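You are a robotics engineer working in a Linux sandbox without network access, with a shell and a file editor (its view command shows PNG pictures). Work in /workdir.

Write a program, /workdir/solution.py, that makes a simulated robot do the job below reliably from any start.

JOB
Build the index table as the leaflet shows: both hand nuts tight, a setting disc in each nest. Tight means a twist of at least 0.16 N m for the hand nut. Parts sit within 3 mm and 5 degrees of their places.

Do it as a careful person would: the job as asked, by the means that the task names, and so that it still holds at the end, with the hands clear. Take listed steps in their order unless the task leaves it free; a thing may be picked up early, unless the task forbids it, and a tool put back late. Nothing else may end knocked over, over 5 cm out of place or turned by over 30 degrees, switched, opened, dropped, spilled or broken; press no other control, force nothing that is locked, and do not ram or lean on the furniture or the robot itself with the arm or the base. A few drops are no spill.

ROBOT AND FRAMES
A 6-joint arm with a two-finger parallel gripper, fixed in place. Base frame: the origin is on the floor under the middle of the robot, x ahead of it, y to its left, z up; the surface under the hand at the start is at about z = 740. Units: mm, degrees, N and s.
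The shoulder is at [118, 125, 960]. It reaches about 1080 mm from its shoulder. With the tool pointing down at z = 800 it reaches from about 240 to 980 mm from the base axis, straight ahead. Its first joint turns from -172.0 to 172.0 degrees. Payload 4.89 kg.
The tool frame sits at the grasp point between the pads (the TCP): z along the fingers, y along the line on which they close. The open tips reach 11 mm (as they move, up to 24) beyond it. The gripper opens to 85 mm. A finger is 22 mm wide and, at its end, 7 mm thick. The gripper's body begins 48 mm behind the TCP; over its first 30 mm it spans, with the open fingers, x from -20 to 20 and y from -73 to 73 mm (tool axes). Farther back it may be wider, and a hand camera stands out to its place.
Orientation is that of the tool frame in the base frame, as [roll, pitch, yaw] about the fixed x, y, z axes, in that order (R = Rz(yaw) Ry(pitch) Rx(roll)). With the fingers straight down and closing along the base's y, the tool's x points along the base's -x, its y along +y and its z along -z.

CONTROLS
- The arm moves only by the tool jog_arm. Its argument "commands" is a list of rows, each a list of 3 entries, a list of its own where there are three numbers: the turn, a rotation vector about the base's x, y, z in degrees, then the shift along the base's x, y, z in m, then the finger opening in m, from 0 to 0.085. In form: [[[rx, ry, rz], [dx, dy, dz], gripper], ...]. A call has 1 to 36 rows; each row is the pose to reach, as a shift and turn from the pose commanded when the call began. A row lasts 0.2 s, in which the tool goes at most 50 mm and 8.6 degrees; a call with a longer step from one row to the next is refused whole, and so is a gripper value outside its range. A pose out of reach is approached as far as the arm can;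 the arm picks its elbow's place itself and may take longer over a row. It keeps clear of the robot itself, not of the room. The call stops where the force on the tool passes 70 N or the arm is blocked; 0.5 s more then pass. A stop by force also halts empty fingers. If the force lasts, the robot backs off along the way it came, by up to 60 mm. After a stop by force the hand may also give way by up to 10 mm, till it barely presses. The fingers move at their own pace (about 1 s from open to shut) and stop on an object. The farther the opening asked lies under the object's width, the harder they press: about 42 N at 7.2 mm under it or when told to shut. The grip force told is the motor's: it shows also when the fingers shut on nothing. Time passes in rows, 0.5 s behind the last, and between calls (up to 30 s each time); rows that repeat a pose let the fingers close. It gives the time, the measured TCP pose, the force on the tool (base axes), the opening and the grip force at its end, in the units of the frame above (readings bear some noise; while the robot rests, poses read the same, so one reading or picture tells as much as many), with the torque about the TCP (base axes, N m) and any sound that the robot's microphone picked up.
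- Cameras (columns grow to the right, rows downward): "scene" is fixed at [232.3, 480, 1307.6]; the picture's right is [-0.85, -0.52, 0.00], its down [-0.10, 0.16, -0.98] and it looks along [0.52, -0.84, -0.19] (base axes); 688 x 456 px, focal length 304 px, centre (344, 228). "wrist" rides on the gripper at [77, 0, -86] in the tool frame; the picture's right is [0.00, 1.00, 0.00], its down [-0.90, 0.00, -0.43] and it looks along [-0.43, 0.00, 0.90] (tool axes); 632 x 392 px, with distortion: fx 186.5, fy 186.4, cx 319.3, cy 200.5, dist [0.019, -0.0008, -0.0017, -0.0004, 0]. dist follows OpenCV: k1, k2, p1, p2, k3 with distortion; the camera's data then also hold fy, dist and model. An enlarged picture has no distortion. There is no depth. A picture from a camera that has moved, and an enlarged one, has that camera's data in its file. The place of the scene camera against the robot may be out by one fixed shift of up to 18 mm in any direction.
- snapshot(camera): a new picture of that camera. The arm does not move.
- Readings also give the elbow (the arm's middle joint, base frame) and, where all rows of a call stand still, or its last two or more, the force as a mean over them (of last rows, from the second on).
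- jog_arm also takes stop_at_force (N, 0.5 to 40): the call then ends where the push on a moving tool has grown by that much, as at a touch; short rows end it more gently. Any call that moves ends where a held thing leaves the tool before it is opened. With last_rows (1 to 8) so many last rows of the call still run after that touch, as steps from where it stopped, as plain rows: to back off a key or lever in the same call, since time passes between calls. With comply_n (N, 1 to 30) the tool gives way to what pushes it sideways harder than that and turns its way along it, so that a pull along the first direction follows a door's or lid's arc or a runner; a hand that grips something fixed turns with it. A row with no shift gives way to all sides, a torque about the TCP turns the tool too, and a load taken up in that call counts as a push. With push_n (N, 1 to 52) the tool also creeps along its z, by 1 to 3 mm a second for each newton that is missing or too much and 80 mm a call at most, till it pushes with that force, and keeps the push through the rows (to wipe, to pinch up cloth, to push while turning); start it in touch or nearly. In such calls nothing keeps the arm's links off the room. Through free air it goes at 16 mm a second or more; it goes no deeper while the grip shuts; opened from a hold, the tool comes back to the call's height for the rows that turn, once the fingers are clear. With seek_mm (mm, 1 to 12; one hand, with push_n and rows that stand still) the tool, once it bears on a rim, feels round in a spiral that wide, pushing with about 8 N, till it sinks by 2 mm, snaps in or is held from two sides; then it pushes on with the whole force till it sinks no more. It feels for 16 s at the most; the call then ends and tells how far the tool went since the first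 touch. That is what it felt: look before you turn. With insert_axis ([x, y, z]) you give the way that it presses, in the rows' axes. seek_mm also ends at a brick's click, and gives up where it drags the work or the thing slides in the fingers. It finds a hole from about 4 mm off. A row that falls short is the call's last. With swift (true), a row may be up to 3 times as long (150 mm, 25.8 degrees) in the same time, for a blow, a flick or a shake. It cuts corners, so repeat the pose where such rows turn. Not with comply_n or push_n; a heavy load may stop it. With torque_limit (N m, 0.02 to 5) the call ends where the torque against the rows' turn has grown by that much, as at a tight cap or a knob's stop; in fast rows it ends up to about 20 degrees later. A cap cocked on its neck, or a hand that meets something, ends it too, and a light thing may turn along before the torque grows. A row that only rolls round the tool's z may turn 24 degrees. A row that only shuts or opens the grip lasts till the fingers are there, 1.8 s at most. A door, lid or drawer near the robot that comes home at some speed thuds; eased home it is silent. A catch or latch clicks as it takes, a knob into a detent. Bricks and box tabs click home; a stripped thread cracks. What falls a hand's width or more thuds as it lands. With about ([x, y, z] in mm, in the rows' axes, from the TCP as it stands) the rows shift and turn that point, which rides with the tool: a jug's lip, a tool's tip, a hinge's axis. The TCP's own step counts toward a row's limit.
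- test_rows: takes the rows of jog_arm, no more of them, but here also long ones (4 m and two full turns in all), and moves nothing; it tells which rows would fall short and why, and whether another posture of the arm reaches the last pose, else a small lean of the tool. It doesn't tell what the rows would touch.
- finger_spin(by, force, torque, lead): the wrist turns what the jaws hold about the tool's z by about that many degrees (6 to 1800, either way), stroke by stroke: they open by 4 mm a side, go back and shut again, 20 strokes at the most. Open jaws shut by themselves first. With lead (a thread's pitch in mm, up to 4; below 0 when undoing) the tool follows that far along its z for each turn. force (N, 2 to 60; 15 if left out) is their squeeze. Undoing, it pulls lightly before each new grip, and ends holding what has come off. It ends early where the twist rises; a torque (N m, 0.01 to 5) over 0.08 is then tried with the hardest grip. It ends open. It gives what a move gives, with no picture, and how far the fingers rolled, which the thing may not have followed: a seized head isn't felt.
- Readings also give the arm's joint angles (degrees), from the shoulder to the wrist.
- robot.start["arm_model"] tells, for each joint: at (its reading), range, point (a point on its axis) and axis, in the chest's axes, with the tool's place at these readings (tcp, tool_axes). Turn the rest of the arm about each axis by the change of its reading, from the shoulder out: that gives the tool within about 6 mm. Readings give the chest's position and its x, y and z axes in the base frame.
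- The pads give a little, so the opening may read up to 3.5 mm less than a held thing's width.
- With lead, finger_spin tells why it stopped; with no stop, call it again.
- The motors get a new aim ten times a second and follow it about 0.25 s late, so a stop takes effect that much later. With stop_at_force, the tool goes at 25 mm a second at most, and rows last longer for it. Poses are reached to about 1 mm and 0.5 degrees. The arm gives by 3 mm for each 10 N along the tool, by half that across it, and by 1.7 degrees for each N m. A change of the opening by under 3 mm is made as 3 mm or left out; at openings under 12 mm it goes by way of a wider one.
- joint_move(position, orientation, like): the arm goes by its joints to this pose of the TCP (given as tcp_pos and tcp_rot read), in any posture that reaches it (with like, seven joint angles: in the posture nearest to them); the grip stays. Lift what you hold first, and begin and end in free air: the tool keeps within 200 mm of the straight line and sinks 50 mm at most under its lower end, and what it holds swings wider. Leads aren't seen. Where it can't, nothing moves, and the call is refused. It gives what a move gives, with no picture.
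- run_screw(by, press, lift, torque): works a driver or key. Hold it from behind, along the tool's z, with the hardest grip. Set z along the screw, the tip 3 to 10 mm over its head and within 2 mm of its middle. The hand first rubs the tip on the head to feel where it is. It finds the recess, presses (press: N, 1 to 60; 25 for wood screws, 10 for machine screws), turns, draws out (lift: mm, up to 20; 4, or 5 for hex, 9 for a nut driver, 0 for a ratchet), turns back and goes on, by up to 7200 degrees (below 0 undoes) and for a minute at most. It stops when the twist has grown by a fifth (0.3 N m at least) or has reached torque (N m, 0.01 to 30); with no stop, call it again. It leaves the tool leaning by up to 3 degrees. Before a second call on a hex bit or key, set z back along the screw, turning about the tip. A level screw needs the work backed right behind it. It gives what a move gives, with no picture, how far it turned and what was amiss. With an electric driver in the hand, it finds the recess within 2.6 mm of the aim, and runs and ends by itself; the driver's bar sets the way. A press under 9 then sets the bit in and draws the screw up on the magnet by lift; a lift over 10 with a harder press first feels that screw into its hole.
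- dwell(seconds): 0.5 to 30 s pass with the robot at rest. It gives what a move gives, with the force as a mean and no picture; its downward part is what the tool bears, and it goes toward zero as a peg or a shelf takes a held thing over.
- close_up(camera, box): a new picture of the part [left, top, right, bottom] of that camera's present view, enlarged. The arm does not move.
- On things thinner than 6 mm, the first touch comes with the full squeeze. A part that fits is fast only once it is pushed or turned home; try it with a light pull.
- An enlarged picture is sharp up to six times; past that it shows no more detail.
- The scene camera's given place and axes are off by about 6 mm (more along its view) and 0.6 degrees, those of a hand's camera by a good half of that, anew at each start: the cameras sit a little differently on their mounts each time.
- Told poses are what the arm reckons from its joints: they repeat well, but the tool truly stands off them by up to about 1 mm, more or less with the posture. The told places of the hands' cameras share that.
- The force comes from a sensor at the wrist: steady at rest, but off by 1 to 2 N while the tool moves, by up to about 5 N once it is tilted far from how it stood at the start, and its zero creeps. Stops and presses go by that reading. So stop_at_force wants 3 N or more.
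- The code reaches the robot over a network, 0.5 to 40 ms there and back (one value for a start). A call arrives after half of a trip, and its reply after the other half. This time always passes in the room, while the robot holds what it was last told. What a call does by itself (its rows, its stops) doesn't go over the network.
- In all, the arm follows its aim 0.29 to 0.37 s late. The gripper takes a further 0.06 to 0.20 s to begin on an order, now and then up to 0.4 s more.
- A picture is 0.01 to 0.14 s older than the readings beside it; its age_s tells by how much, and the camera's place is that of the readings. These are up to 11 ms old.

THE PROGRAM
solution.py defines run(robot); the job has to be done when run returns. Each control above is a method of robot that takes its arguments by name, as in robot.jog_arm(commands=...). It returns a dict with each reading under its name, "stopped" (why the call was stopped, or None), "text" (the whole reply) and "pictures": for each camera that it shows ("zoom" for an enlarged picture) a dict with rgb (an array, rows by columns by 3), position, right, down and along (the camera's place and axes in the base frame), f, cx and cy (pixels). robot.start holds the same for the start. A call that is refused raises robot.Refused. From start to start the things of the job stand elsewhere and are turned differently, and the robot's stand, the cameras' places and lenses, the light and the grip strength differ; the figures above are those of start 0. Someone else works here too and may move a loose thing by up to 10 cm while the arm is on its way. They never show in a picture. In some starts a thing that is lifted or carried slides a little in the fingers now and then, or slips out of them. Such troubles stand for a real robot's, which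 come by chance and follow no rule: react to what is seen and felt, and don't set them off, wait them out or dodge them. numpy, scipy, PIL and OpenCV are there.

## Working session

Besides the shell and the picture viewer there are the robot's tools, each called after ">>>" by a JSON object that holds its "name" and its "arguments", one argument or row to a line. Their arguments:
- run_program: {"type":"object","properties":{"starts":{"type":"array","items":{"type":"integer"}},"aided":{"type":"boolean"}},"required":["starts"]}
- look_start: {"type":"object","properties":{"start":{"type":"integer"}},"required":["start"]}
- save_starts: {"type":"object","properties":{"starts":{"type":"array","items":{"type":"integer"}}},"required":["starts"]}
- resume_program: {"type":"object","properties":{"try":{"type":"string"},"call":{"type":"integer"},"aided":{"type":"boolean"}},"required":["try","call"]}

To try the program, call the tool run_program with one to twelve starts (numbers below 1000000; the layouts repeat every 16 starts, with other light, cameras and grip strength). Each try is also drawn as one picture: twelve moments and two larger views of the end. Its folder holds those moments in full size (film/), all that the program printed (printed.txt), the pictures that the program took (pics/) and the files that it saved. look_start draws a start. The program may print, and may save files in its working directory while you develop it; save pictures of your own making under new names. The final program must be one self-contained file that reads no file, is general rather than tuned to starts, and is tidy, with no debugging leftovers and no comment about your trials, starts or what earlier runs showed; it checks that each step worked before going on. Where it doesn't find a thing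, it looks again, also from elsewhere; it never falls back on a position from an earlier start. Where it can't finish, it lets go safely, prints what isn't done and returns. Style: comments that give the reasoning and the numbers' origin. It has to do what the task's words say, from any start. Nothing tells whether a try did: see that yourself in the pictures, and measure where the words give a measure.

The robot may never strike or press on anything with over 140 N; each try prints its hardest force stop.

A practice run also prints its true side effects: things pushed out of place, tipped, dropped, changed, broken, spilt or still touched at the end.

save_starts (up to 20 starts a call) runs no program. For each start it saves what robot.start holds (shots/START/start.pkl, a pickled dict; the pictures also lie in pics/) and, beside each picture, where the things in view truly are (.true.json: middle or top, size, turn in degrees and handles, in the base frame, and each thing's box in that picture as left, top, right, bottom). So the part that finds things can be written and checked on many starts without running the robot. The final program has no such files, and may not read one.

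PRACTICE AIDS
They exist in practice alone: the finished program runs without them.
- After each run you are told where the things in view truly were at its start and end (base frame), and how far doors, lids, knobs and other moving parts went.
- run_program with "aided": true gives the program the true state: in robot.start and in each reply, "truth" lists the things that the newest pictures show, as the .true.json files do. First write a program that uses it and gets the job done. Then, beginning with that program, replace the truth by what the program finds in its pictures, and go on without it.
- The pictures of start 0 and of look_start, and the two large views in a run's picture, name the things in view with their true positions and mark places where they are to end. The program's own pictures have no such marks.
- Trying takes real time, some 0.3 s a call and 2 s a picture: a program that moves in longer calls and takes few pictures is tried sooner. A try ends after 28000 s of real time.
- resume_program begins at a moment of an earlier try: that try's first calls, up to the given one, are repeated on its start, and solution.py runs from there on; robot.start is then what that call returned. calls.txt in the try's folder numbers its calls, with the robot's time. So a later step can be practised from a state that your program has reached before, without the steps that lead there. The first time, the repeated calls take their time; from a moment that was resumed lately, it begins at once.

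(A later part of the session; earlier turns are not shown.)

```bash
cd /workdir; ls; cat mk.sh; wc -l src/*; cat src/e_job.py
```

```text
dev
mk.sh
pics
runs
shots
solution.py
src
start0
#!/bin/bash
cd /workdir; cat src/[a-e]_*.py > dev/sol.py; cp dev/sol.py solution.py
[ "$1" = final ] || cat src/z_dev.py >> solution.py
python3 -c "import ast;ast.parse(open('solution.py').read())" && (python3 -m pyflakes dev/sol.py 2>/dev/null; wc -l dev/sol.py)
  202 src/a_shapes.py
  266 src/b_vision.py
  148 src/c_arm.py
  265 src/d_bench.py
  431 src/e_job.py
   57 src/z_dev.py
 1369 total
# ---------------------------------------------------------------------------- the steps

HOVER = 55.0          # the TCP's height over a thing's top for a close picture
PALM = 48.0           # the gripper's body begins this far behind the TCP
TIGHT = 0.225         # the 0.16 N m asked for, plus the thread's own friction and the sensor's noise

# `seat` gives the part's pose at the end; the top of what it goes onto stands `entry` higher.
Step = namedtuple("Step", "name kind seat entry")


@dataclass
class Grip:
    """How a thing lies in the hand."""
    thing: Thing
    offset: np.ndarray      # its foot in the tool frame
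    spin: float             # its yaw less the hand's
    lean: float             # the hand's lean at which it is level

    def foot(self, hand):
        return hand.tcp + hand.axes @ self.offset

    def hand_at(self, foot, yaw):
        hand = Hand(foot, yaw, self.lean)
        return hand.moved(-hand.axes @ self.offset)


def planned_grip(thing, yaw, lean):
    kind = thing.kind
    if lean == 0:
        return Grip(thing, (kind.tips + fingertip(kind.width)) * UP, thing.pose[3] - yaw, 0.0)
    # Leaning, the tips' lower corner goes deepest; the pads touch the part 6 mm along the tips from it.
    tips = (kind.tips if kind.width < kind.radius or kind is NUT else 2.5) + 6 * np.sin(np.radians(lean))
    offset = np.array([-5, 0, fingertip(kind.width)]) - tips * Hand(None, yaw, lean).axes[2]
    return Grip(thing, offset, thing.pose[3] - yaw, lean)


def jaws(kind, play):
    return min(85.0, kind.width + play)


class Job:
    def __init__(self, robot):
        self.arm = Arm(robot)
        self.bench = Bench(self.arm)
        self.grip = None
        self.shunned = []       # hand yaws at which the present part couldn't be gripped

    def built(self, kind):
        return [t for t in self.bench.built if t.kind is kind]

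    def look_at(self, thing, margin):
        kind = thing.kind
        return self.arm.look_at(thing.at(0.6 * kind.height * UP), max(kind.radius, kind.height / 2 + 10) + margin)

    def held(self):
        """The held thing, with its pose as the arm's reading and the grip tell it."""
        grip, axes = self.grip, self.arm.axes
        turned = axes @ Hand(None, -grip.spin, grip.lean).axes.T
        yaw = bearing(turned[:, 0])
        grip.thing.pose = np.r_[self.arm.tcp + axes @ grip.offset, yaw, turn_of(turned @ turn(-yaw * UP))[:2]]
        return grip.thing

    def note_grip(self, thing, pose):
        axes = self.arm.axes
        lean = np.degrees(np.arcsin(attitude(pose)[:, 2] @ axes[:, 0]))
        self.grip = Grip(thing, (pose[:3] - self.arm.tcp) @ axes, pose[3] - bearing(axes[:, 1]) - 90, lean)

    # ---- choosing how to hold a part

    def unease(self, hand, opening, cloud):
        """What speaks against a pose: little clearance above all, then a wound-up wrist."""
        if not hand.reachable():
            return np.inf
        gap = self.bench.clearance(hand, opening, cloud)
        return max(0, 25 - gap) + 5 * max(0, 6 - gap) + abs(hand.posture()[2]) / 40

    def placing(self, grip, seat, cloud):
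        """The best hand yaw to set a part down with, and what speaks against it."""
        kind = grip.thing.kind
        period = kind.period if kind.period > 45 else 15        # nuts and round parts may sit at any yaw
        yaws = seat[3] - grip.spin + np.arange(0, 360, period)
        hands = [grip.hand_at(seat[:3], yaw) for yaw in yaws]
        costs = np.array([self.unease(hand, jaws(kind, 12), cloud) for hand in hands])
        if kind in (DRIVER, PULLEY):        # the camera has to see the driver's nose
            costs += np.abs(wrap(yaws - seat[3])) / 10
        if kind is PULLEY:                  # the wrist needs a quarter turn in hand
            costs += [max(0, abs(hand.posture()[2]) - 110) / 2 for hand in hands]
        return yaws[costs.argmin()], costs.min()

    def choose_grip(self, thing, seat):
        """The best grip that the arm reaches, upright if it can be.  Returns the hand's yaw and the grip."""
        kind, cloud = thing.kind, self.bench.cloud(but=thing)
        # The pads lie best on two lobes of a nut.
        yaws = thing.pose[3] + 22.5 + np.arange(0, 360, 45 if kind is NUT else 7.5)
        for lean in (0, 10, 15, 20, 25, 30, 35, 40, 45):
            options = []
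            for yaw in yaws:
                grip = planned_grip(thing, yaw, lean)
                hand = grip.hand_at(thing.pose[:3], yaw)
                if hand.moved((HOVER + 15) * UP).reachable():
                    cost = self.unease(hand, jaws(kind, 18), cloud) + abs(self.arm.hand.turn_to(hand)) / 200
                    cost += sum(max(0, 40 - abs(wrap(yaw - other, 180))) for other in self.shunned)
                    if kind.period > 45 and lean == 0:
                        cost += self.placing(grip, seat, cloud)[1]
                    options.append((cost, yaw, grip))
            cost, yaw, grip = min(options, key=lambda o: o[0], default=(np.inf, 0, None))
            if cost < np.inf:
                return yaw, grip
        raise GiveUp(f"the {kind.name} lies out of reach")

    # ---- picking up and setting down

    def pick(self, thing, seat):
        arm, bench, kind = self.arm, self.bench, thing.kind
        yaw, grip = self.choose_grip(thing, seat)
        arm.opening = 85.0
        hand = grip.hand_at(thing.pose[:3], yaw)
        bench.travel(hand.moved((thing.pose[2] + kind.height + HOVER - hand.tcp[2]) * UP), floor=40)
        pose, share = locate(self.look_at(thing, 20), kind, thing.pose, 15, solids=bench.solids(but=thing))
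        if share < FOUND:
            bench.refuted.append(thing)
            raise Setback(f"the {kind.name} isn't where it was")
        thing.pose = pose
        if kind.period:
            yaw += wrap(pose[3] - grip.spin - yaw, kind.period)
        hand = grip.hand_at(pose[:3], yaw)
        arm.opening = jaws(kind, 18)
        arm.move(hand.moved((kind.height - kind.tips + 12) * UP), step=15, rest=2)
        if not arm.feel(hand, 7):
            self.shunned.append(yaw)
            raise Setback(f"the fingers met something beside the {kind.name}")
        thing.pose, share = locate(self.look_at(thing, 8), kind, pose, 4, [0], bench.solids(but=thing))
        if share < FOUND or apart(pose, thing.pose) > 3:
            self.shunned.append(yaw)
            raise Setback(f"the {kind.name} isn't between the fingers")
        arm.set_opening(0.0)
        if abs(arm.width - kind.width) > 3.5:
            self.shunned.append(yaw)
            raise Setback(f"the grip on the {kind.name} failed")
        arm.holding = kind.width
        self.note_grip(thing, thing.pose)
        self.grip.offset[1] = 0       # the fingers centre it

    def carry(self, foot, yaw):
        floor = 10 + max(t.kind.height for t in self.bench.loose)     # any of them may have been moved into the way
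        self.bench.travel(self.grip.hand_at(foot, yaw), self.grip, floor)

    def withdraw(self, step):
        """Draws the held part straight up if it is on its post or peg.  Returns whether it came free."""
        seat, pose = step.seat(), self.held().pose
        rise = seat[2] + step.entry + 5 - pose[2]
        return apart(pose, seat) > 8 or rise < 1 or self.arm.feel(self.arm.hand.moved(rise * UP), 15)

    def release(self):
        thing, self.grip = self.held(), None
        self.arm.set_opening(jaws(thing.kind, 12))
        return thing

    def set_down(self):
        """Sets the held part on the table, where it can be gripped upright."""
        arm, grip = self.arm, self.grip
        spot, cloud = self.bench.free_spot(self.held()), self.bench.cloud(but=grip.thing)
        grip.lean = max(grip.lean, -12)       # further back, the camera would meet the table
        hands = [grip.hand_at(spot, arm.hand.yaw + change) for change in range(-180, 180, 15)]
        yaw = min(hands, key=lambda h: self.unease(h, jaws(grip.thing.kind, 12), cloud) + abs(arm.hand.turn_to(h)) / 10).yaw
        self.carry(spot + 28 * UP, yaw)
        arm.feel(grip.hand_at(spot - 3 * UP, yaw), 5)
        thing = self.release()
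        thing.pose = level(np.r_[thing.pose[:2], spot[2]], thing.pose[3])

    # ---- putting on

    def check_work(self):
        """Measures the bed anew, as tightening a nut or someone else may have moved it."""
        bench, work = self.bench, self.bench.assembly()
        view = self.arm.look_at(work.at(30 * UP), 150)
        pose, share = fit([view], work.kind, work.pose, [3, 3, 0, 1, 0, 0], (3, 2, 1.2, 0.8, 0.8), self.held().solids())
        if share < 0.3:
            raise Setback("the bed isn't where it was")
        bench.move_bed(pose)

    def check_grip(self):
        """Measures the held part, which may have slid in the fingers."""
        thing = self.held()
        kind, view, yaws = thing.kind, self.look_at(thing, 12), np.arange(-14, 15, 2)
        pose, share = locate(view, kind, thing.pose, 4, yaws)
        free, _ = refine([view], kind, pose)
        # One picture tells the height less well than the grip did, so only a clear change is believed.
        if share < 0.55 or apart(pose, thing.pose) > 1.5 or abs(free[2] - pose[2]) > 1.3 or tilt(free - pose) > 1.5:
            tries = [locate(view, kind, thing.pose + level(drop * UP), 10, yaws) for drop in np.arange(-12, 5, 1.5)]
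            pose, share = max((refine([view], kind, pose) for pose, _ in tries), key=lambda f: f[1])
            if tilt(pose - thing.pose) < 2.5:
                pose, share = locate(view, kind, np.r_[pose[:4], thing.pose[4:]], 1, [0])
        if share < FOUND + 0.1 or tilt(pose - thing.pose) > 0:
            raise Setback(f"the {kind.name} lies askew in the fingers")
        self.note_grip(thing, pose)

    def lower(self, foot, yaw):
        """Lowers the held part to 2.5 mm under a height, or until it bears.  Returns how far above it the foot is."""
        self.arm.feel(self.grip.hand_at(foot - 2.5 * UP, yaw), 6)
        return self.held().pose[2] - foot[2]

    def thread_on(self, seat, entry, yaw, rest):
        """Lowers the held part to `rest` over its seat, and returns how far above the seat it came to bear.
        Where it catches on a rim or a post's shoulder it is tried a little to each side."""
        arm, grip = self.arm, self.grip
        gap = entry
        for shift in (0, *(1.3 * heading(yaw + np.array([0, 180, 90, 270]))), *(2.5 * heading(yaw + np.arange(0, 360, 60)))):
            arm.move(grip.hand_at(seat[:3] + shift + (gap + 3) * UP, yaw), step=15)
            gap = self.lower(seat[:3] + shift + rest * UP, yaw) + rest
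            if gap < min(entry - 2, 12):        # squares, the lock disc and threads stop a part 7 to 10 mm short
                return gap
            arm.move(arm.hand.moved(3 * UP), rest=0)
        raise Setback(f"the {grip.thing.kind.name} didn't go on")

    def rock_home(self, seat, yaw, gap, step):
        """Tries yaws to either side until a wheel drops past the lock disc or over the square."""
        arm, off = self.arm, 0
        for k in (1, -1, 2, -2, 3, -3, 4, -4):
            if gap < 3:
                break
            off = k * step
            arm.move(self.grip.hand_at(seat[:3] + (gap + 2) * UP, yaw + off), rest=0)
            gap = self.lower(seat[:3], yaw + off)
        if gap >= 3:
            raise Setback(f"the {self.grip.thing.kind.name} didn't go home")
        if off:
            arm.follow([arm.hand.moved(yaw=-off)], turn_step=0.4, torque_limit=0.15)

    def key_pulley(self, seat, gap):
        """The pulley's square socket can't be seen, so it is turned under a light push until it drops."""
        arm, first = self.arm, gap
        way = 1 if arm.hand.posture()[2] > 0 else -1
        for _ in range(24):
            if gap < 2.5:
                return
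            if gap < first - 1.5:       # on the square's lead-in it takes the driver along, so it is rocked instead
                way = -way
            arm.follow([arm.hand.moved(yaw=7.5 * way)], turn_step=1.3, rest=0, push_n=4)
            gap = self.held().pose[2] - seat[2]
            if abs(arm.hand.posture()[2]) > 160:
                way = 1 if arm.hand.posture()[2] > 0 else -1
        raise Setback("the pulley didn't drop onto its square")

    def driver_error(self):
        """How far the driver's pin points beside the stripe, or None if it isn't seen."""
        bench, driver = self.bench, self.built(DRIVER)[0]
        view = self.arm.look_at(driver.at(np.array([15, 0, 15])), 80)
        pose, share = locate(view, DRIVER, driver.pose, 0, None, bench.solids(but=driver))
        if share < FOUND:
            return None
        driver.pose[3] = pose[3]
        return wrap(pose[3] - bench.bed.pose[3])

    def aim_driver(self):
        """Turns the driver by the held pulley.  The square's play swallows the first two or three degrees."""
        for _ in range(7):
            self.held()
            error = self.driver_error()
            if error is None or abs(error) < 1.2:
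                return
            self.arm.follow([self.arm.hand.moved(yaw=-np.clip(error, -60, 60))], turn_step=3)

    def tighten(self, seat):
        """Runs the nut down in strokes of whole lobes, so that each new grip finds the lobes as they were."""
        arm, zero = self.arm, 0.02
        arm.holding = None
        for _ in range(16):
            hand = arm.hand
            gap = self.held().pose[2] - seat[2]
            stroke = 45 * ((165 - hand.posture()[2]) // 45)
            # A torque stop comes a row late, so the last turns are slow.
            ran = arm.follow([hand.moved(yaw=-stroke)], turn_step=22.6 if gap > 3 else 11.3, rest=0, push_n=4, torque_limit=0.1)
            if not ran and self.pull_tight(zero):
                if self.held().pose[2] - seat[2] > 3:
                    raise GiveUp("the nut binds before it is home")
                return
            arm.set_opening(jaws(NUT, 13))
            hand = arm.hand
            arm.follow([hand.moved(yaw=45 * ((165 + hand.posture()[2]) // 45))], turn_step=22.6, rest=0)
            zero += (arm.reading["wrist_torque"][2] - zero) / 3
            arm.set_opening(0.0)
            if abs(arm.width - NUT.width) > 3.5:
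                raise Setback("the nut came off its post")
        raise Setback("the nut doesn't get tight")

    def pull_tight(self, zero):
        """Turns on in small steps, as far as the wrist goes, until two readings in a row show the twist."""
        arm, last = self.arm, 0.0
        for _ in range(20):
            if arm.hand.posture()[2] > 169:
                break
            arm.follow([arm.hand.moved(yaw=-1.5 if last > TIGHT else -3)], rest=2)
            twist = arm.reading["wrist_torque"][2] - zero
            if min(twist, last) > TIGHT:
                return True
            last = twist
        return False

    def inspect(self, thing, seat):
        """Looks at a part that has been let go of; it has to lie on its seat."""
        arm, bench, kind = self.arm, self.bench, thing.kind
        height = max(seat[2] + kind.height + HOVER, bench.table + STAR_POST[2] + 40)
        arm.move(arm.hand.moved((height - arm.hand.tcp[2]) * UP), step=25, rest=0)
        arm.opening = 85.0
        arm.follow([arm.hand], rest=2)
        thing.pose = seat.copy()
        view, solids = self.look_at(thing, 10), bench.solids(but=thing)
        pose, share = locate(view, kind, seat, 5, None if kind is NUT else np.arange(-12, 13, 1.5), solids)
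        pose, share = max((pose, share), refine([view], kind, pose, solids), key=lambda f: f[1])
        if share < FOUND or not sits(kind, pose, seat):
            raise Setback(f"the {kind.name} doesn't sit right")
        thing.pose[3] = pose[3]

    def put_on(self, thing, step):
        """Takes a part from wherever it lies to its seat."""
        arm, kind = self.arm, step.kind
        on_post = apart(thing.pose, step.seat()) < 3
        aslant = tilt(thing.pose) > 3 or (thing.pose[2] > self.bench.table + 3 and not on_post)
        self.pick(thing, step.seat())
        if not (kind is NUT and on_post):       # a nut may have caught its thread
            if not self.withdraw(step):
                raise Setback(f"the {kind.name} is stuck on its post")
            if aslant or self.grip.lean > 5:
                self.set_down()
                self.pick(thing, step.seat())
            yaw, _ = self.placing(self.grip, step.seat(), self.bench.cloud(but=thing))
            self.carry(step.seat()[:3] + (step.entry + 14) * UP, yaw)
            self.check_work()
            self.check_grip()
            seat = step.seat()
            if kind.period > 45:
                yaw += wrap(seat[3] - self.grip.spin - yaw, kind.period)
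            # The palm would meet the post before a bush is down, so the bush slides the last few mm.
            rest = max(0.0, step.entry + 5 - PALM - self.grip.offset[2])
            gap = self.thread_on(seat, step.entry, yaw, rest)
            if kind is PULLEY:
                self.key_pulley(seat, gap)
                self.aim_driver()
            elif kind in (STAR, DIAL):
                self.rock_home(seat, yaw, gap, 0.8 if kind is STAR else 1.5)
            elif kind is not NUT and gap > rest + 3:
                raise Setback(f"the {kind.name} stuck on the way down")
        if kind is NUT:
            self.tighten(step.seat())
        self.release()
        self.inspect(thing, step.seat())

    def let_go(self, step):
        """After a setback: a held part goes back onto the table; empty fingers open and rise."""
        if self.arm.holding and self.withdraw(step):
            self.set_down()
        else:
            if self.grip:
                self.held()
            self.grip = None
            self.arm.set_opening(max(self.arm.width, jaws(step.kind, 14)))
        self.bench.rise()

    def do(self, step):
        """One step, with a fresh look round after each setback."""
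        bench, kind = self.bench, step.kind
        self.shunned, thing, trouble = [], None, None
        for _ in range(8):
            try:
                if trouble:
                    self.let_go(step)
                if trouble or bench.missing(kind):
                    bench.look_again(kind, thing.pose if thing else step.seat(), step.seat())
                # What lies on the bed is in the way of the others, so it comes first.
                thing = min((t for t in bench.loose if t.kind is kind), default=None,
                            key=lambda t: apart(t.pose, bench.bed.pose) - 1000 * (t.pose[2] > bench.table + 3))
                if not thing:
                    raise GiveUp(f"no {kind.name} was found")
                if kind is not NUT and sits(kind, thing.pose, step.seat()):
                    thing.pose = np.r_[step.seat()[:3], thing.pose[3], 0, 0]
                else:
                    self.put_on(thing, step)
                bench.loose.remove(thing)
                bench.built.append(thing)
                return
            except Setback as setback:
                trouble = str(setback)
                print(f"{step.name}: {trouble}")
        raise GiveUp(trouble)

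    def steps(self):
        bed = self.bench.bed

        def on_post(name, kind, post, height):
            return Step(name, kind, lambda: level(bed.at(np.r_[post[:2], height]), bed.pose[3]), post[2] - height)

        def on_peg(k):
            return lambda: level(self.built(DIAL)[0].at(PEG_CIRCLE * heading(CORNERS[k]) + 8 * UP))

        def in_nest(k):
            return lambda: self.built(NEST)[k].pose + level(11.7 * UP)

        # Each seat's height is the sum of what lies under it; the nuts bear on the posts' shoulders.
        return [on_post("tall bush", TALL_BUSH, STAR_POST, 17), on_post("short bush", SHORT_BUSH, DRIVER_POST, 17),
                on_post("driver wheel", DRIVER, DRIVER_POST, 27), on_post("star wheel", STAR, STAR_POST, 33),
                on_post("toothed pulley", PULLEY, DRIVER_POST, 58), on_post("hand nut on the driver post", NUT, DRIVER_POST, 78.5),
                on_post("dial plate", DIAL, STAR_POST, 57), on_post("hand nut on the star post", NUT, STAR_POST, 83.5),
                *[Step(f"disc nest {k + 1}", NEST, on_peg(k), 8) for k in range(4)],
                *[Step(f"setting disc {k + 1}", DISC, in_nest(k), 4.3) for k in range(4)]]

    def build(self):
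        self.bench.begin()
        steps = self.steps()
        for k, step in enumerate(steps):
            try:
                self.do(step)
            except GiveUp as reason:
                print(f"Not done ({reason}):", ", ".join(s.name for s in steps[k:]))
                self.let_go(step)
                return
        self.bench.rise()
        print("All steps are done.")


def sits(kind, pose, seat):
    """Whether a measured pose is that of the seat, to half of what the task allows."""
    turned = abs(wrap(pose[3] - seat[3], kind.period)) if kind.period > 45 else 0
    return apart(pose, seat) < 1.8 and abs(pose[2] - seat[2]) < 2 and tilt(pose) < 3 and turned < (15 if kind is DRIVER else 3.5)


def run(robot):
    try:
        Job(robot).build()
    except (GiveUp, Setback) as reason:
        print("Not done:", reason)
```

```bash
cd /workdir; cat src/a_shapes.py src/b_vision.py
```

```text
"""Builds the index table as its leaflet shows.

The wrist camera does all the looking.  Each part is a set of 3-D edges that is fitted to enlarged
pictures; the bed plate, seen from several sides, also calibrates the camera's mount.  Parts are
lowered under a force stop, and each step is checked by depth and by a picture.

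Units are mm, degrees, N and N m, in the base frame.  A thing's pose is the vector
[x, y, z of the middle of its foot, yaw, tilt about x, tilt about y].
"""
from collections import namedtuple
from dataclasses import dataclass

import cv2
import numpy as np
from scipy.spatial.transform import Rotation

UP = np.array([0.0, 0.0, 1.0])
ROUGH_TABLE_Z = 740.0      # from the task; the calibration measures it


class Setback(Exception):
    """A step went wrong in a way that looking again and repeating it may put right."""


class GiveUp(Exception):
    """A step can't be done."""


# ---------------------------------------------------------------------------- geometry

def wrap(angle, period=360.0):
    return (angle + period / 2) % period - period / 2


def heading(angle):
    a = np.radians(angle)
    return np.stack([np.cos(a), np.sin(a), 0 * a], -1)


def bearing(p):
    return np.degrees(np.arctan2(p[..., 1], p[..., 0]))


def turn(vector):
    return Rotation.from_rotvec(vector, degrees=True).as_matrix()


def turn_of(matrix):
    return Rotation.from_matrix(matrix).as_rotvec(degrees=True)


def attitude(pose):
    return turn([pose[4], pose[5], 0]) @ turn(pose[3] * UP)


def level(position, yaw=0.0):
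    return np.r_[position, yaw, 0.0, 0.0]


def tilt(pose):
    return np.hypot(pose[4], pose[5])


def apart(a, b):
    """Horizontal distance."""
    return np.linalg.norm(a[..., :2] - b[..., :2], axis=-1)


def grid(reach, step):
    g = np.arange(-round(reach / step), round(reach / step) + 1) * step
    return np.stack(np.meshgrid(g, g, [0.0]), -1).reshape(-1, 3)


def fingertip(opening):
    """How far the tips lie beyond the TCP: they swing on 57 mm links, from 11 mm (open) to 24 (shut)."""
    return 11 + (np.sqrt(57.15 ** 2 - (opening / 2 - 5.3) ** 2) - 43.3) * 13 / 13.6


# ---------------------------------------------------------------------------- the parts
# Sizes were measured in enlarged pictures.  An edge is a table of rows [point, tangent].  A chamfer
# is listed with both its edges, as the light decides which of the two shows.

def chain(points):
    step = np.diff(points, axis=0)
    return np.c_[points[:-1] + step / 2, step / np.linalg.norm(step, axis=1, keepdims=True)]


def line(a, b, z, n):
    return chain(np.c_[np.linspace(a, b, n + 1), np.full(n + 1, z)])


def arc(radius, z, n, at=(0, 0), span=(0, 360)):
    a = span[0] + (np.arange(n) + 0.5) * (span[1] - span[0]) / n
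    return np.c_[radius * heading(a) + [*at, z], heading(a + 90)]


def rings(n, *radius_z, at=(0, 0)):
    return np.vstack([arc(radius, z, n, at) for radius, z in radius_z])


def copies(edge, *angles):
    return np.vstack([(edge.reshape(-1, 3) @ turn(a * UP).T).reshape(-1, 6) for a in angles])


def mirrored(edge):
    return np.vstack([edge, edge * [1, -1, 1, 1, -1, 1]])


def knob_outline():
    a = np.linspace(0, 360, 97)
    return chain(heading(a) * (15.67 + 1.45 * np.cos(np.radians(8 * a)))[:, None] + 21 * UP)


@dataclass(eq=False)
class Kind:
    name: str
    centred: list           # edges that look the same at any yaw
    solids: list            # upright cylinders (x, y, radius, bottom, top) that hide or obstruct
    turning: list = ()      # edges that tell the yaw
    period: float = 0       # the turn after which it looks the same; 0 for a round part
    count: int = 1
    width: float = 0        # what the gripper reads on it
    tips: float = 0         # height of the fingertips over its foot in the grip
    blob: tuple = (0, 0)    # range of the largest circle within its outline
    face: tuple = (0, 0)    # radius and height of a ring on which its colour is read
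    colour: tuple = ()      # ranges of blueness, greenness and brightness against the table's

    def __post_init__(self):
        self.edges = np.vstack([*self.centred, *self.turning])
        self.n_centred = sum(len(e) for e in self.centred)
        self.radius = np.linalg.norm(self.edges[:, :2], axis=1).max()
        self.height = self.edges[:, 2].max()
        self.cloud = np.vstack([arc(r, top, int(r) + 4, (x, y))[:, :3] for x, y, radius, _, top in self.solids
                                for r in np.arange(radius, 0, -8)])


def bush(name, height, tips, width, colour):
    return Kind(name, [rings(40, (12.5, height), (13, height - 0.5)), rings(30, (7.15, height), (6.3, height - 0.85))],
                [(0, 0, 13, 0, height - 0.5)], width=width, tips=tips, blob=(9, 19), face=(10, height), colour=colour)


PALE = ((-0.17, -0.04), (-0.04, 0.03), (0.8, 9))
CORNERS = (45, 135, 225, 315)
PEG_CIRCLE = 52.0
STAR_POST = np.array([-55.0, 0.0, 97.0])      # the tips of the posts; the bed's x points to its stripe
DRIVER_POST = np.array([50.0, 0.0, 92.0])
STRIPE_X = 115.5
BED_TOP = 16.0

TALL_BUSH = bush("tall bush", 16, 7, 25.7, ((-0.24, -0.07), (0.01, 0.09), (1.0, 9)))
SHORT_BUSH = bush("short bush", 10, 3, 24.7, ((-0.7, -0.17), (-0.12, 0.005), (0.3, 9)))
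DRIVER = Kind("driver wheel", [arc(6.1, 39, 30)],
              [(0, 0, 17, 0, 32), (0, 0, 14, 32, 39), (0, 0, 61, 0, 15), (55, 0, 27, 0, 5), (74, 0, 3, 5, 15)],
              [arc(61.05, 15, 70, span=(48, 312)), mirrored(line((48, 39.3), (77, 10.3), 5, 14)),
               arc(3.45, 15, 16, (74.25, 0))],
              period=360, width=33.6, tips=18, blob=(54, 72), face=(24, 15), colour=((-1, -0.15), (-1, -0.09), (0.3, 9)))
STAR = Kind("star wheel", [arc(6.1, 31, 30)], [(0, 0, 17, 0, 24), (0, 0, 14, 24, 31), (0, 0, 74, 0, 8)],
            [copies(arc(61.8, 8, 20, (105, 0), (143, 217)), 0, 90, 180, 270),
             copies(mirrored(line((32, 4.3), (72, 4.3), 8, 10)), *CORNERS)],
            period=90, width=33.1, tips=11, blob=(22, 52), face=(22, 8), colour=((-0.15, 0.15), (0.09, 2), (0.2, 9)))
PULLEY = Kind("toothed pulley", [arc(20.05, 20, 50), arc(6.3, 20, 30)], [(0, 0, 20, 0, 20)],
              width=40.1, tips=6, blob=(16, 25), face=(13, 20), colour=PALE)
NUT = Kind("hand nut", [arc(4.25, 21, 30)], [(0, 0, 17, 0, 21)], [knob_outline()], period=45, count=2,
           width=31.9, tips=9, blob=(9, 21), face=(9, 21), colour=((-0.15, 0.02), (-0.06, 0.03), (0, 1.3)))
DIAL = Kind("dial plate", [arc(82.1, 8, 70), rings(20, (17.3, 26), (18, 25.3), (6.4, 25.3), (7.1, 26))],
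            [(0, 0, 18, 8, 25.5), (0, 0, 82, 0, 8), *[(*PEG_CIRCLE * heading(a)[:2], 7, 8, 15) for a in CORNERS]],
            [copies(rings(16, (6.8, 16), (8, 14.8), at=(PEG_CIRCLE, 0)), *CORNERS)],
            period=90, width=35.3, tips=11, blob=(70, 92), face=(70, 8), colour=PALE)
NEST = Kind("disc nest", [arc(28.6, 16, 80), rings(30, (25.4, 15.2), (26.2, 16), (8.3, 11.4), (9, 12))],
            [(0, 0, 28.5, 0, 11.5)], count=4, width=56.4, tips=3.5, blob=(24, 35), face=(16, 12), colour=PALE)
DISC = Kind("setting disc", [rings(60, (24.05, 12), (25, 11)), rings(20, *[(r, 12) for r in (21.05, 20.45, 18.05, 17.45)])],
            [(0, 0, 25, 0, 11.5)], count=4, width=49.7, tips=5.5, blob=(21, 32), face=(12, 12),
            colour=((-0.7, -0.135), (-0.03, 0.25), (0.6, 9)))
PARTS = (TALL_BUSH, SHORT_BUSH, DRIVER, STAR, PULLEY, NUT, DIAL, NEST, DISC)

BED = Kind("bed plate", [],
           [(post[0], 0, radius, BED_TOP, post[2] - drop) for post in (STAR_POST, DRIVER_POST)
            for radius, drop in ((6, 14), (2.4, 0))],
           [line((105, -70), (105, 70), 16.3, 30), line((126, -70), (126, 70), 16.3, 30),
            mirrored(line((-140, 75), (140, 75), 14.5, 40)), copies(line((150, -68), (150, 68), 14.5, 20), 0, 180),
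            arc(3.1, STAR_POST[2], 24, STAR_POST[:2]), arc(3.1, DRIVER_POST[2], 24, DRIVER_POST[:2])], period=360)
BED.cloud = np.vstack([BED.cloud, [p + BED_TOP * UP for p in grid(150, 7.5) if abs(p[1]) <= 75]])


@dataclass(eq=False)
class Thing:
    kind: Kind
    pose: np.ndarray

    def at(self, points):
        """Points of the thing's own frame in the base frame."""
        return points @ attitude(self.pose).T + self.pose[:3]

    def edges(self, rows=slice(None)):
        edges = self.kind.edges[rows]
        return self.at(edges[:, :3]), edges[:, 3:] @ attitude(self.pose).T

    def solids(self):
        return [(*self.at(np.array([x, y, top]))[:2], radius, bottom + self.pose[2], top + self.pose[2])
                for x, y, radius, bottom, top in self.kind.solids]


# ---------------------------------------------------------------------------- pictures

def sample(image, uv):
    """The image's values at any array of pixel positions (cv2.remap wants them in short rows)."""
    flat = uv.reshape(-1, 2).astype(np.float32)
    rows = np.pad(flat, ((0, 1024 - len(flat) % 1024), (0, 0))).reshape(-1, 1024, 2)
    values = cv2.remap(image, rows, None, cv2.INTER_LINEAR).reshape(-1, *image.shape[2:])
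    return values[:len(flat)].reshape(uv.shape[:-1] + image.shape[2:])


def tint(rgb):
    """Blueness, greenness and brightness; the first two hardly depend on the exposure."""
    r, g, b = np.moveaxis(np.float32(rgb), -1, 0)
    total = r + g + b + 20
    return np.stack([(b - r) / total, (2 * g - r - b) / total, total], -1)


class View:
    """A wrist picture with the place of the camera and of the fingers."""

    def __init__(self, picture, tcp, tool, opening, mount):
        self.rgb = picture["rgb"]
        self.tcp, self.tool, self.opening = tcp, tool, opening
        self.told_eye = np.array(picture["position"], float)
        self.told_axes = Rotation.from_matrix([picture[k] for k in ("right", "down", "along")]).as_matrix()
        self.focal = np.array([picture["f"], picture.get("fy", picture["f"])])
        self.centre = np.array([picture["cx"], picture["cy"]])
        self.distortion = picture.get("dist")
        # The root lifts the contrast of dark parts against their shadows.
        self.image = cv2.GaussianBlur(np.sqrt(np.float32(self.rgb) * 255), (0, 0), 1.0)
        self.fields = {}
        self.remount(mount)

    def remount(self, mount):
        """Corrects the told place of the camera by a shift and a turn in its own axes."""
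        self.eye = self.told_eye + mount[:3] @ self.told_axes
        self.axes = turn(mount[3:]) @ self.told_axes

    def project(self, points):
        c = (points - self.eye) @ self.axes.T
        xy = c[..., :2] / np.maximum(c[..., 2:], 1e-3)
        if self.distortion is not None:
            k1, k2, p1, p2, _ = self.distortion
            r2 = np.minimum((xy ** 2).sum(-1, keepdims=True), 9)
            xy = xy * (1 + k1 * r2 + k2 * r2 ** 2 + 2 * (xy @ [p2, p1])[..., None]) + r2 * [p2, p1]
        return xy * self.focal + self.centre

    def scale(self, points):
        """Pixels per mm."""
        return self.focal[0] / np.maximum((points - self.eye) @ self.axes[2], 10)

    def normals(self, points, tangents):
        t = self.project(points + 0.1 * tangents) - self.project(points)
        return t[:, ::-1] * [1, -1] / (np.linalg.norm(t, axis=1, keepdims=True) + 1e-9)

    def sees(self, points, solids=()):
        """Which points lie in the picture, hidden neither by one of the solids nor by the gripper."""
        uv = self.project(points)
        seen = ((uv > 3) & (uv < np.array(self.rgb.shape[1::-1]) - 4)).all(-1)
        ray = self.eye - points
        for x, y, radius, bottom, top in solids:
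            enter, leave = (np.clip((z - points[..., 2]) / ray[..., 2], 0, 1) for z in (bottom, top - 0.5))
            off, flat = points[..., :2] - [x, y], ray[..., :2]
            nearest = np.clip(-(off * flat).sum(-1) / ((flat ** 2).sum(-1) + 1e-9), enter, leave)
            seen &= (leave <= enter) | (np.linalg.norm(off + nearest[..., None] * flat, axis=-1) > radius + 0.5)
        # The fingers fill the slab |x| < 11 of the tool frame and thicken towards the palm.
        eye, ray = (self.eye - self.tcp) @ self.tool, -ray @ self.tool
        for x in (13, 6, 0, -6, -13):
            t = (x - eye[0]) / np.minimum(ray[..., 0], -1e-6)
            outside = np.abs(eye[1] + t * ray[..., 1]) - self.opening / 2
            behind = fingertip(self.opening) + 2 - eye[2] - t * ray[..., 2]
            seen &= ~((t < 1) & (behind > 0) & ((behind > 55) | ((outside > -1.5) & (outside < 12 + behind))))
        return seen

    def field(self, blur):
        """Edge directions as doubled angles, so that dark-on-light and light-on-dark count alike.
        Their length levels off at 1, so that a faint edge counts nearly as much as a strong one."""
        blur = round(max(blur, 1.0), 1)
        if blur not in self.fields:
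            image = cv2.GaussianBlur(self.image, (0, 0), blur / 2)
            gx, gy = cv2.Sobel(image, -1, 1, 0) / 8, cv2.Sobel(image, -1, 0, 1) / 8
            xx, yy, xy = (gx * gx).sum(2), (gy * gy).sum(2), (gx * gy).sum(2)
            faint = 25 / (3 + blur)      # the slope of a step of some 30 grey levels
            field = np.dstack([xx - yy, 2 * xy]) / (xx + yy + faint ** 2)[..., None]
            self.fields[blur] = cv2.GaussianBlur(field, (0, 0), blur / 2)
        return self.fields[blur]

    def match(self, points, tangents, shifts, step, solids):
        """How well the edges lie on those of the picture, for each of the shifts."""
        seen = self.sees(points, solids)
        nx, ny = self.normals(points, tangents)[seen].T
        field = self.field(step * self.scale(points.mean(0)))
        scores = [(sample(field, self.project(points[seen] + some[:, None])) * np.c_[nx * nx - ny * ny, 2 * nx * ny])
                  .sum((1, 2)) for some in np.array_split(shifts, len(shifts) // 4000 + 1)]
        return np.concatenate(scores) / max(seen.sum(), len(points) / 3)

    def edges_near(self, points, tangents, window):
        """For each point the picture's edge within about `window` mm: its place, normal and weight (0 to 1)."""
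        uv, normal = self.project(points), self.normals(points, tangents)
        width = max(window * self.scale(points.mean(0)), 1.5)
        along = np.arange(-np.ceil(2 * width) - 2, np.ceil(2 * width) + 3) / 2
        profile = sample(self.image, uv[:, None] + along[:, None] * normal[:, None])
        slope = np.linalg.norm(profile[:, 2:] - profile[:, :-2], axis=2)
        before, middle, after, along = slope[:, :-2], slope[:, 1:-1], slope[:, 2:], along[2:-2]
        peak = (middle >= before) & (middle > after)
        best = np.arange(len(uv)), (peak * middle * np.exp(-(along / width) ** 2)).argmax(1)
        a, b, c = before[best], middle[best], after[best]
        offset = along[best[1]] + np.clip((a - c) / np.minimum(a - 2 * b + c, -1e-6) / 4, -0.5, 0.5)
        return uv + offset[:, None] * normal, normal, peak[best] * b ** 2 / (b ** 2 + 25)

    def table_tint(self):
        """The table is the large blue area; its tint tells the camera's colour cast and exposure."""
        t = tint(cv2.blur(self.rgb, (5, 5))).reshape(-1, 3)
        t = t[(t[:, 2] > np.percentile(t[:, 2], 10)) & (np.abs(t[:, 1]) < 0.08)]
        t = t[t[:, 0] > max(0.06, np.percentile(t[:, 0], 95) - 0.05)] if len(t) else t
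        return np.median(t, 0) if len(t) > 2000 else None


def search(view, kind, pose, reach, step, yaws=None, solids=()):
    """The best pose on a grid of shifts and turns around the given one."""
    spots = [np.zeros(3)]
    if kind.n_centred and reach > 3 * step:
        shifts = grid(reach, step)
        scores = view.match(*Thing(kind, pose).edges(slice(kind.n_centred)), shifts, step, solids)
        spots, reach = [], 2 * step
        for _ in range(3):
            spots.append(shifts[scores.argmax()])
            scores[apart(shifts, spots[-1]) < 5] = -1
    loyalty = 0.004 * (yaws is not None)      # where the edges that tell the yaw are hidden, the given one stays
    if not kind.period:
        yaws = [0]
    elif yaws is None:
        yaws = np.arange(0, kind.period, np.degrees(2 * step / kind.radius))
    shifts, found = grid(reach, step), []
    for spot in spots:
        for yaw in yaws:
            thing = Thing(kind, pose + level(spot, yaw))
            scores = view.match(*thing.edges(), shifts, step, [*solids, *thing.solids()])
            found.append((scores.max() - loyalty * abs(yaw), thing.pose + level(shifts[scores.argmax()])))
    return max(found, key=lambda f: f[0])[1]


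def fit(views, kind, pose, spread, windows, solids=()):
    """Draws the edges onto the pictures' by robust least squares, in shrinking windows (mm).

    `spread` tells how far each entry of the pose may plausibly move (0 holds it).  With twelve entries
    the last six are the camera's mount.  Returns them and the share of the edges that was found."""
    spread = np.array(spread, float)
    free, x = np.flatnonzero(spread), np.array(pose, float)

    def misses(x):
        if len(x) > 6:
            for view in views:
                view.remount(x[6:])
        points = Thing(kind, x).edges()[0]
        return np.concatenate([((view.project(points[seen]) - uv) * normal).sum(1) / view.scale(points[seen])
                               for view, seen, uv, normal, _ in found])

    for window in windows:
        thing = Thing(kind, x)
        points, tangents = thing.edges()
        visible = [(view, view.sees(points, [*solids, *thing.solids()])) for view in views]
        found = [(view, seen, *view.edges_near(points[seen], tangents[seen], window))
                 for view, seen in visible if seen.sum() >= 10]
        if not found:
            return x, 0.0
        strength, miss = np.concatenate([f[4] for f in found]), misses(x)
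        slope = np.stack([(misses(x + 0.01 * np.eye(len(x))[k]) - miss) / 0.01 for k in free], 1)
        change = np.zeros(len(free))
        for _ in range(6):
            weight = strength / (1 + ((miss + slope @ change) * 3 / window) ** 2) ** 2 / 0.5 ** 2
            change = np.linalg.solve(slope.T @ (slope * weight[:, None]) + np.diag(spread[free] ** -2),
                                     -slope.T @ (weight * miss) - (x - pose)[free] / spread[free] ** 2)
        x[free] += change
        miss = misses(x)
    close = np.abs(miss) < max(0.3, 0.8 / views[0].scale(x[:3]))
    return x, (strength * close).sum() / max(len(miss), len(points) / 3)


def locate(view, kind, pose, reach, yaws=None, solids=()):
    """Finds a thing near a pose, keeping its height and tilt.  Returns its pose and the share of edges found."""
    pixel = 1 / view.scale(pose[:3])
    spread = [5, 5, 0, 5 * bool(kind.period), 0, 0]
    pose = search(view, kind, pose, reach, max(1.2, pixel), yaws, solids)
    if kind.period:
        pose, _ = fit([view], kind, pose, spread, (2, 1.2), solids)
    # A second, fine search keeps the fit from settling on the wrong edge of a chamfer.
    pose = search(view, kind, pose, 1.5, max(0.25, pixel / 2), [0], solids)
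    return fit([view], kind, pose, spread, (0.5, 0.35, 0.35), solids)


def refine(views, kind, pose, solids=()):
    """Fits a thing's height and tilt as well."""
    return fit(views, kind, pose, [5, 5, 5, 5 * bool(kind.period), 5, 5], (0.8, 0.5, 0.35, 0.35), solids)


def colour_miss(view, thing, table_tint):
    """How far the thing's colour lies outside that of its kind; 0 within."""
    ring = thing.at(arc(*thing.kind.face, 40)[:, :3])
    seen = view.sees(ring, thing.solids())
    if not seen.any():
        return 1.0
    colour = against(tint(np.median(sample(view.rgb, view.project(ring[seen])), 0)), table_tint)
    low, high = np.transpose(thing.kind.colour)
    return np.abs(colour - np.clip(colour, low, high)) @ [1, 1, 0.1]


def against(tints, table_tint):
    return (tints - table_tint * [1, 1, 0]) / [1, 1, table_tint[2]]


# The table is mapped on square cells that cover the arm's whole reach.
CELL = 2.5
_AXIS = np.arange(-1200, 1200, CELL, dtype=np.float32)
CELLS = np.stack(np.meshgrid(_AXIS, _AXIS, [np.float32(0)], indexing="ij"), -1)[:, :, 0]


def cell_of(points):
    index = np.clip(np.rint((points[..., :2] - _AXIS[0]) / CELL).astype(int), 0, len(_AXIS) - 1)
    return index[..., 0], index[..., 1]


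def depth_within(mask):
    return np.minimum(cv2.distanceTransform(np.uint8(mask), cv2.DIST_L2, 5), 400) * CELL


class Plan:
    """A picture redrawn as seen from straight above, true for things at height z."""

    def __init__(self, view, z):
        points = CELLS + np.float32([0, 0, z])
        self.seen = cv2.dilate(np.uint8(view.sees(points[::8, ::8])), np.ones((3, 3))).repeat(8, 0).repeat(8, 1) > 0
        self.seen[self.seen] = view.sees(points[self.seen])
        self.table_tint = view.table_tint()
        self.tints = np.zeros(points.shape, np.float32)
        if self.table_tint is not None:
            rgb = sample(cv2.GaussianBlur(view.rgb, (0, 0), 0.7), view.project(points[self.seen]))
            self.tints[self.seen] = against(tint(rgb), self.table_tint)
        # Grey things are about 0.11 less blue than the table.  Small blue patches are bores or highlights.
        blue, green, bright = np.moveaxis(self.tints, -1, 0)
        bare = (blue > -0.06) & (np.abs(green) < 0.07) & (bright > 0.5)
        _, labels, stats, _ = cv2.connectedComponentsWithStats(np.uint8(bare), connectivity=4)
        self.bare = bare & (stats[:, 4] * CELL ** 2 > 3000)[labels]

    def blobs(self):
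        """Middle and radius of the largest circles that fit into whatever covers the table."""
        depth = depth_within(~self.bare)
        smooth = cv2.GaussianBlur(depth, (0, 0), 0.7)
        peaks = (smooth == cv2.dilate(smooth, np.ones((9, 9)))) & (depth > 8) & (depth < 100) & self.seen
        blobs = []
        for radius, middle in sorted(zip(depth[peaks], CELLS[peaks].astype(float)), key=lambda b: -b[0]):
            if all(apart(middle, other) > size for other, size in blobs):
                blobs.append((middle, radius))
        return blobs

    def stripes(self):
        """Middle and direction across of orange bars of about 21 x 150 mm.  Glare pales the orange."""
        for blueness in (-0.14, -0.18, -0.26):
            _, labels, stats, _ = cv2.connectedComponentsWithStats(
                np.uint8((self.tints[..., 0] < blueness) & (self.tints[..., 2] > 0.7)))
            for k in np.flatnonzero(np.abs(stats[:, 4] * CELL ** 2 - 3500) < 1500):
                middle, size, angle = cv2.minAreaRect(CELLS[labels == k][:, :2].copy())
                if min(size) < 32 and 130 < max(size) < 170:
                    yield np.r_[middle, 0], angle + 90 * (size[0] > size[1])
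```

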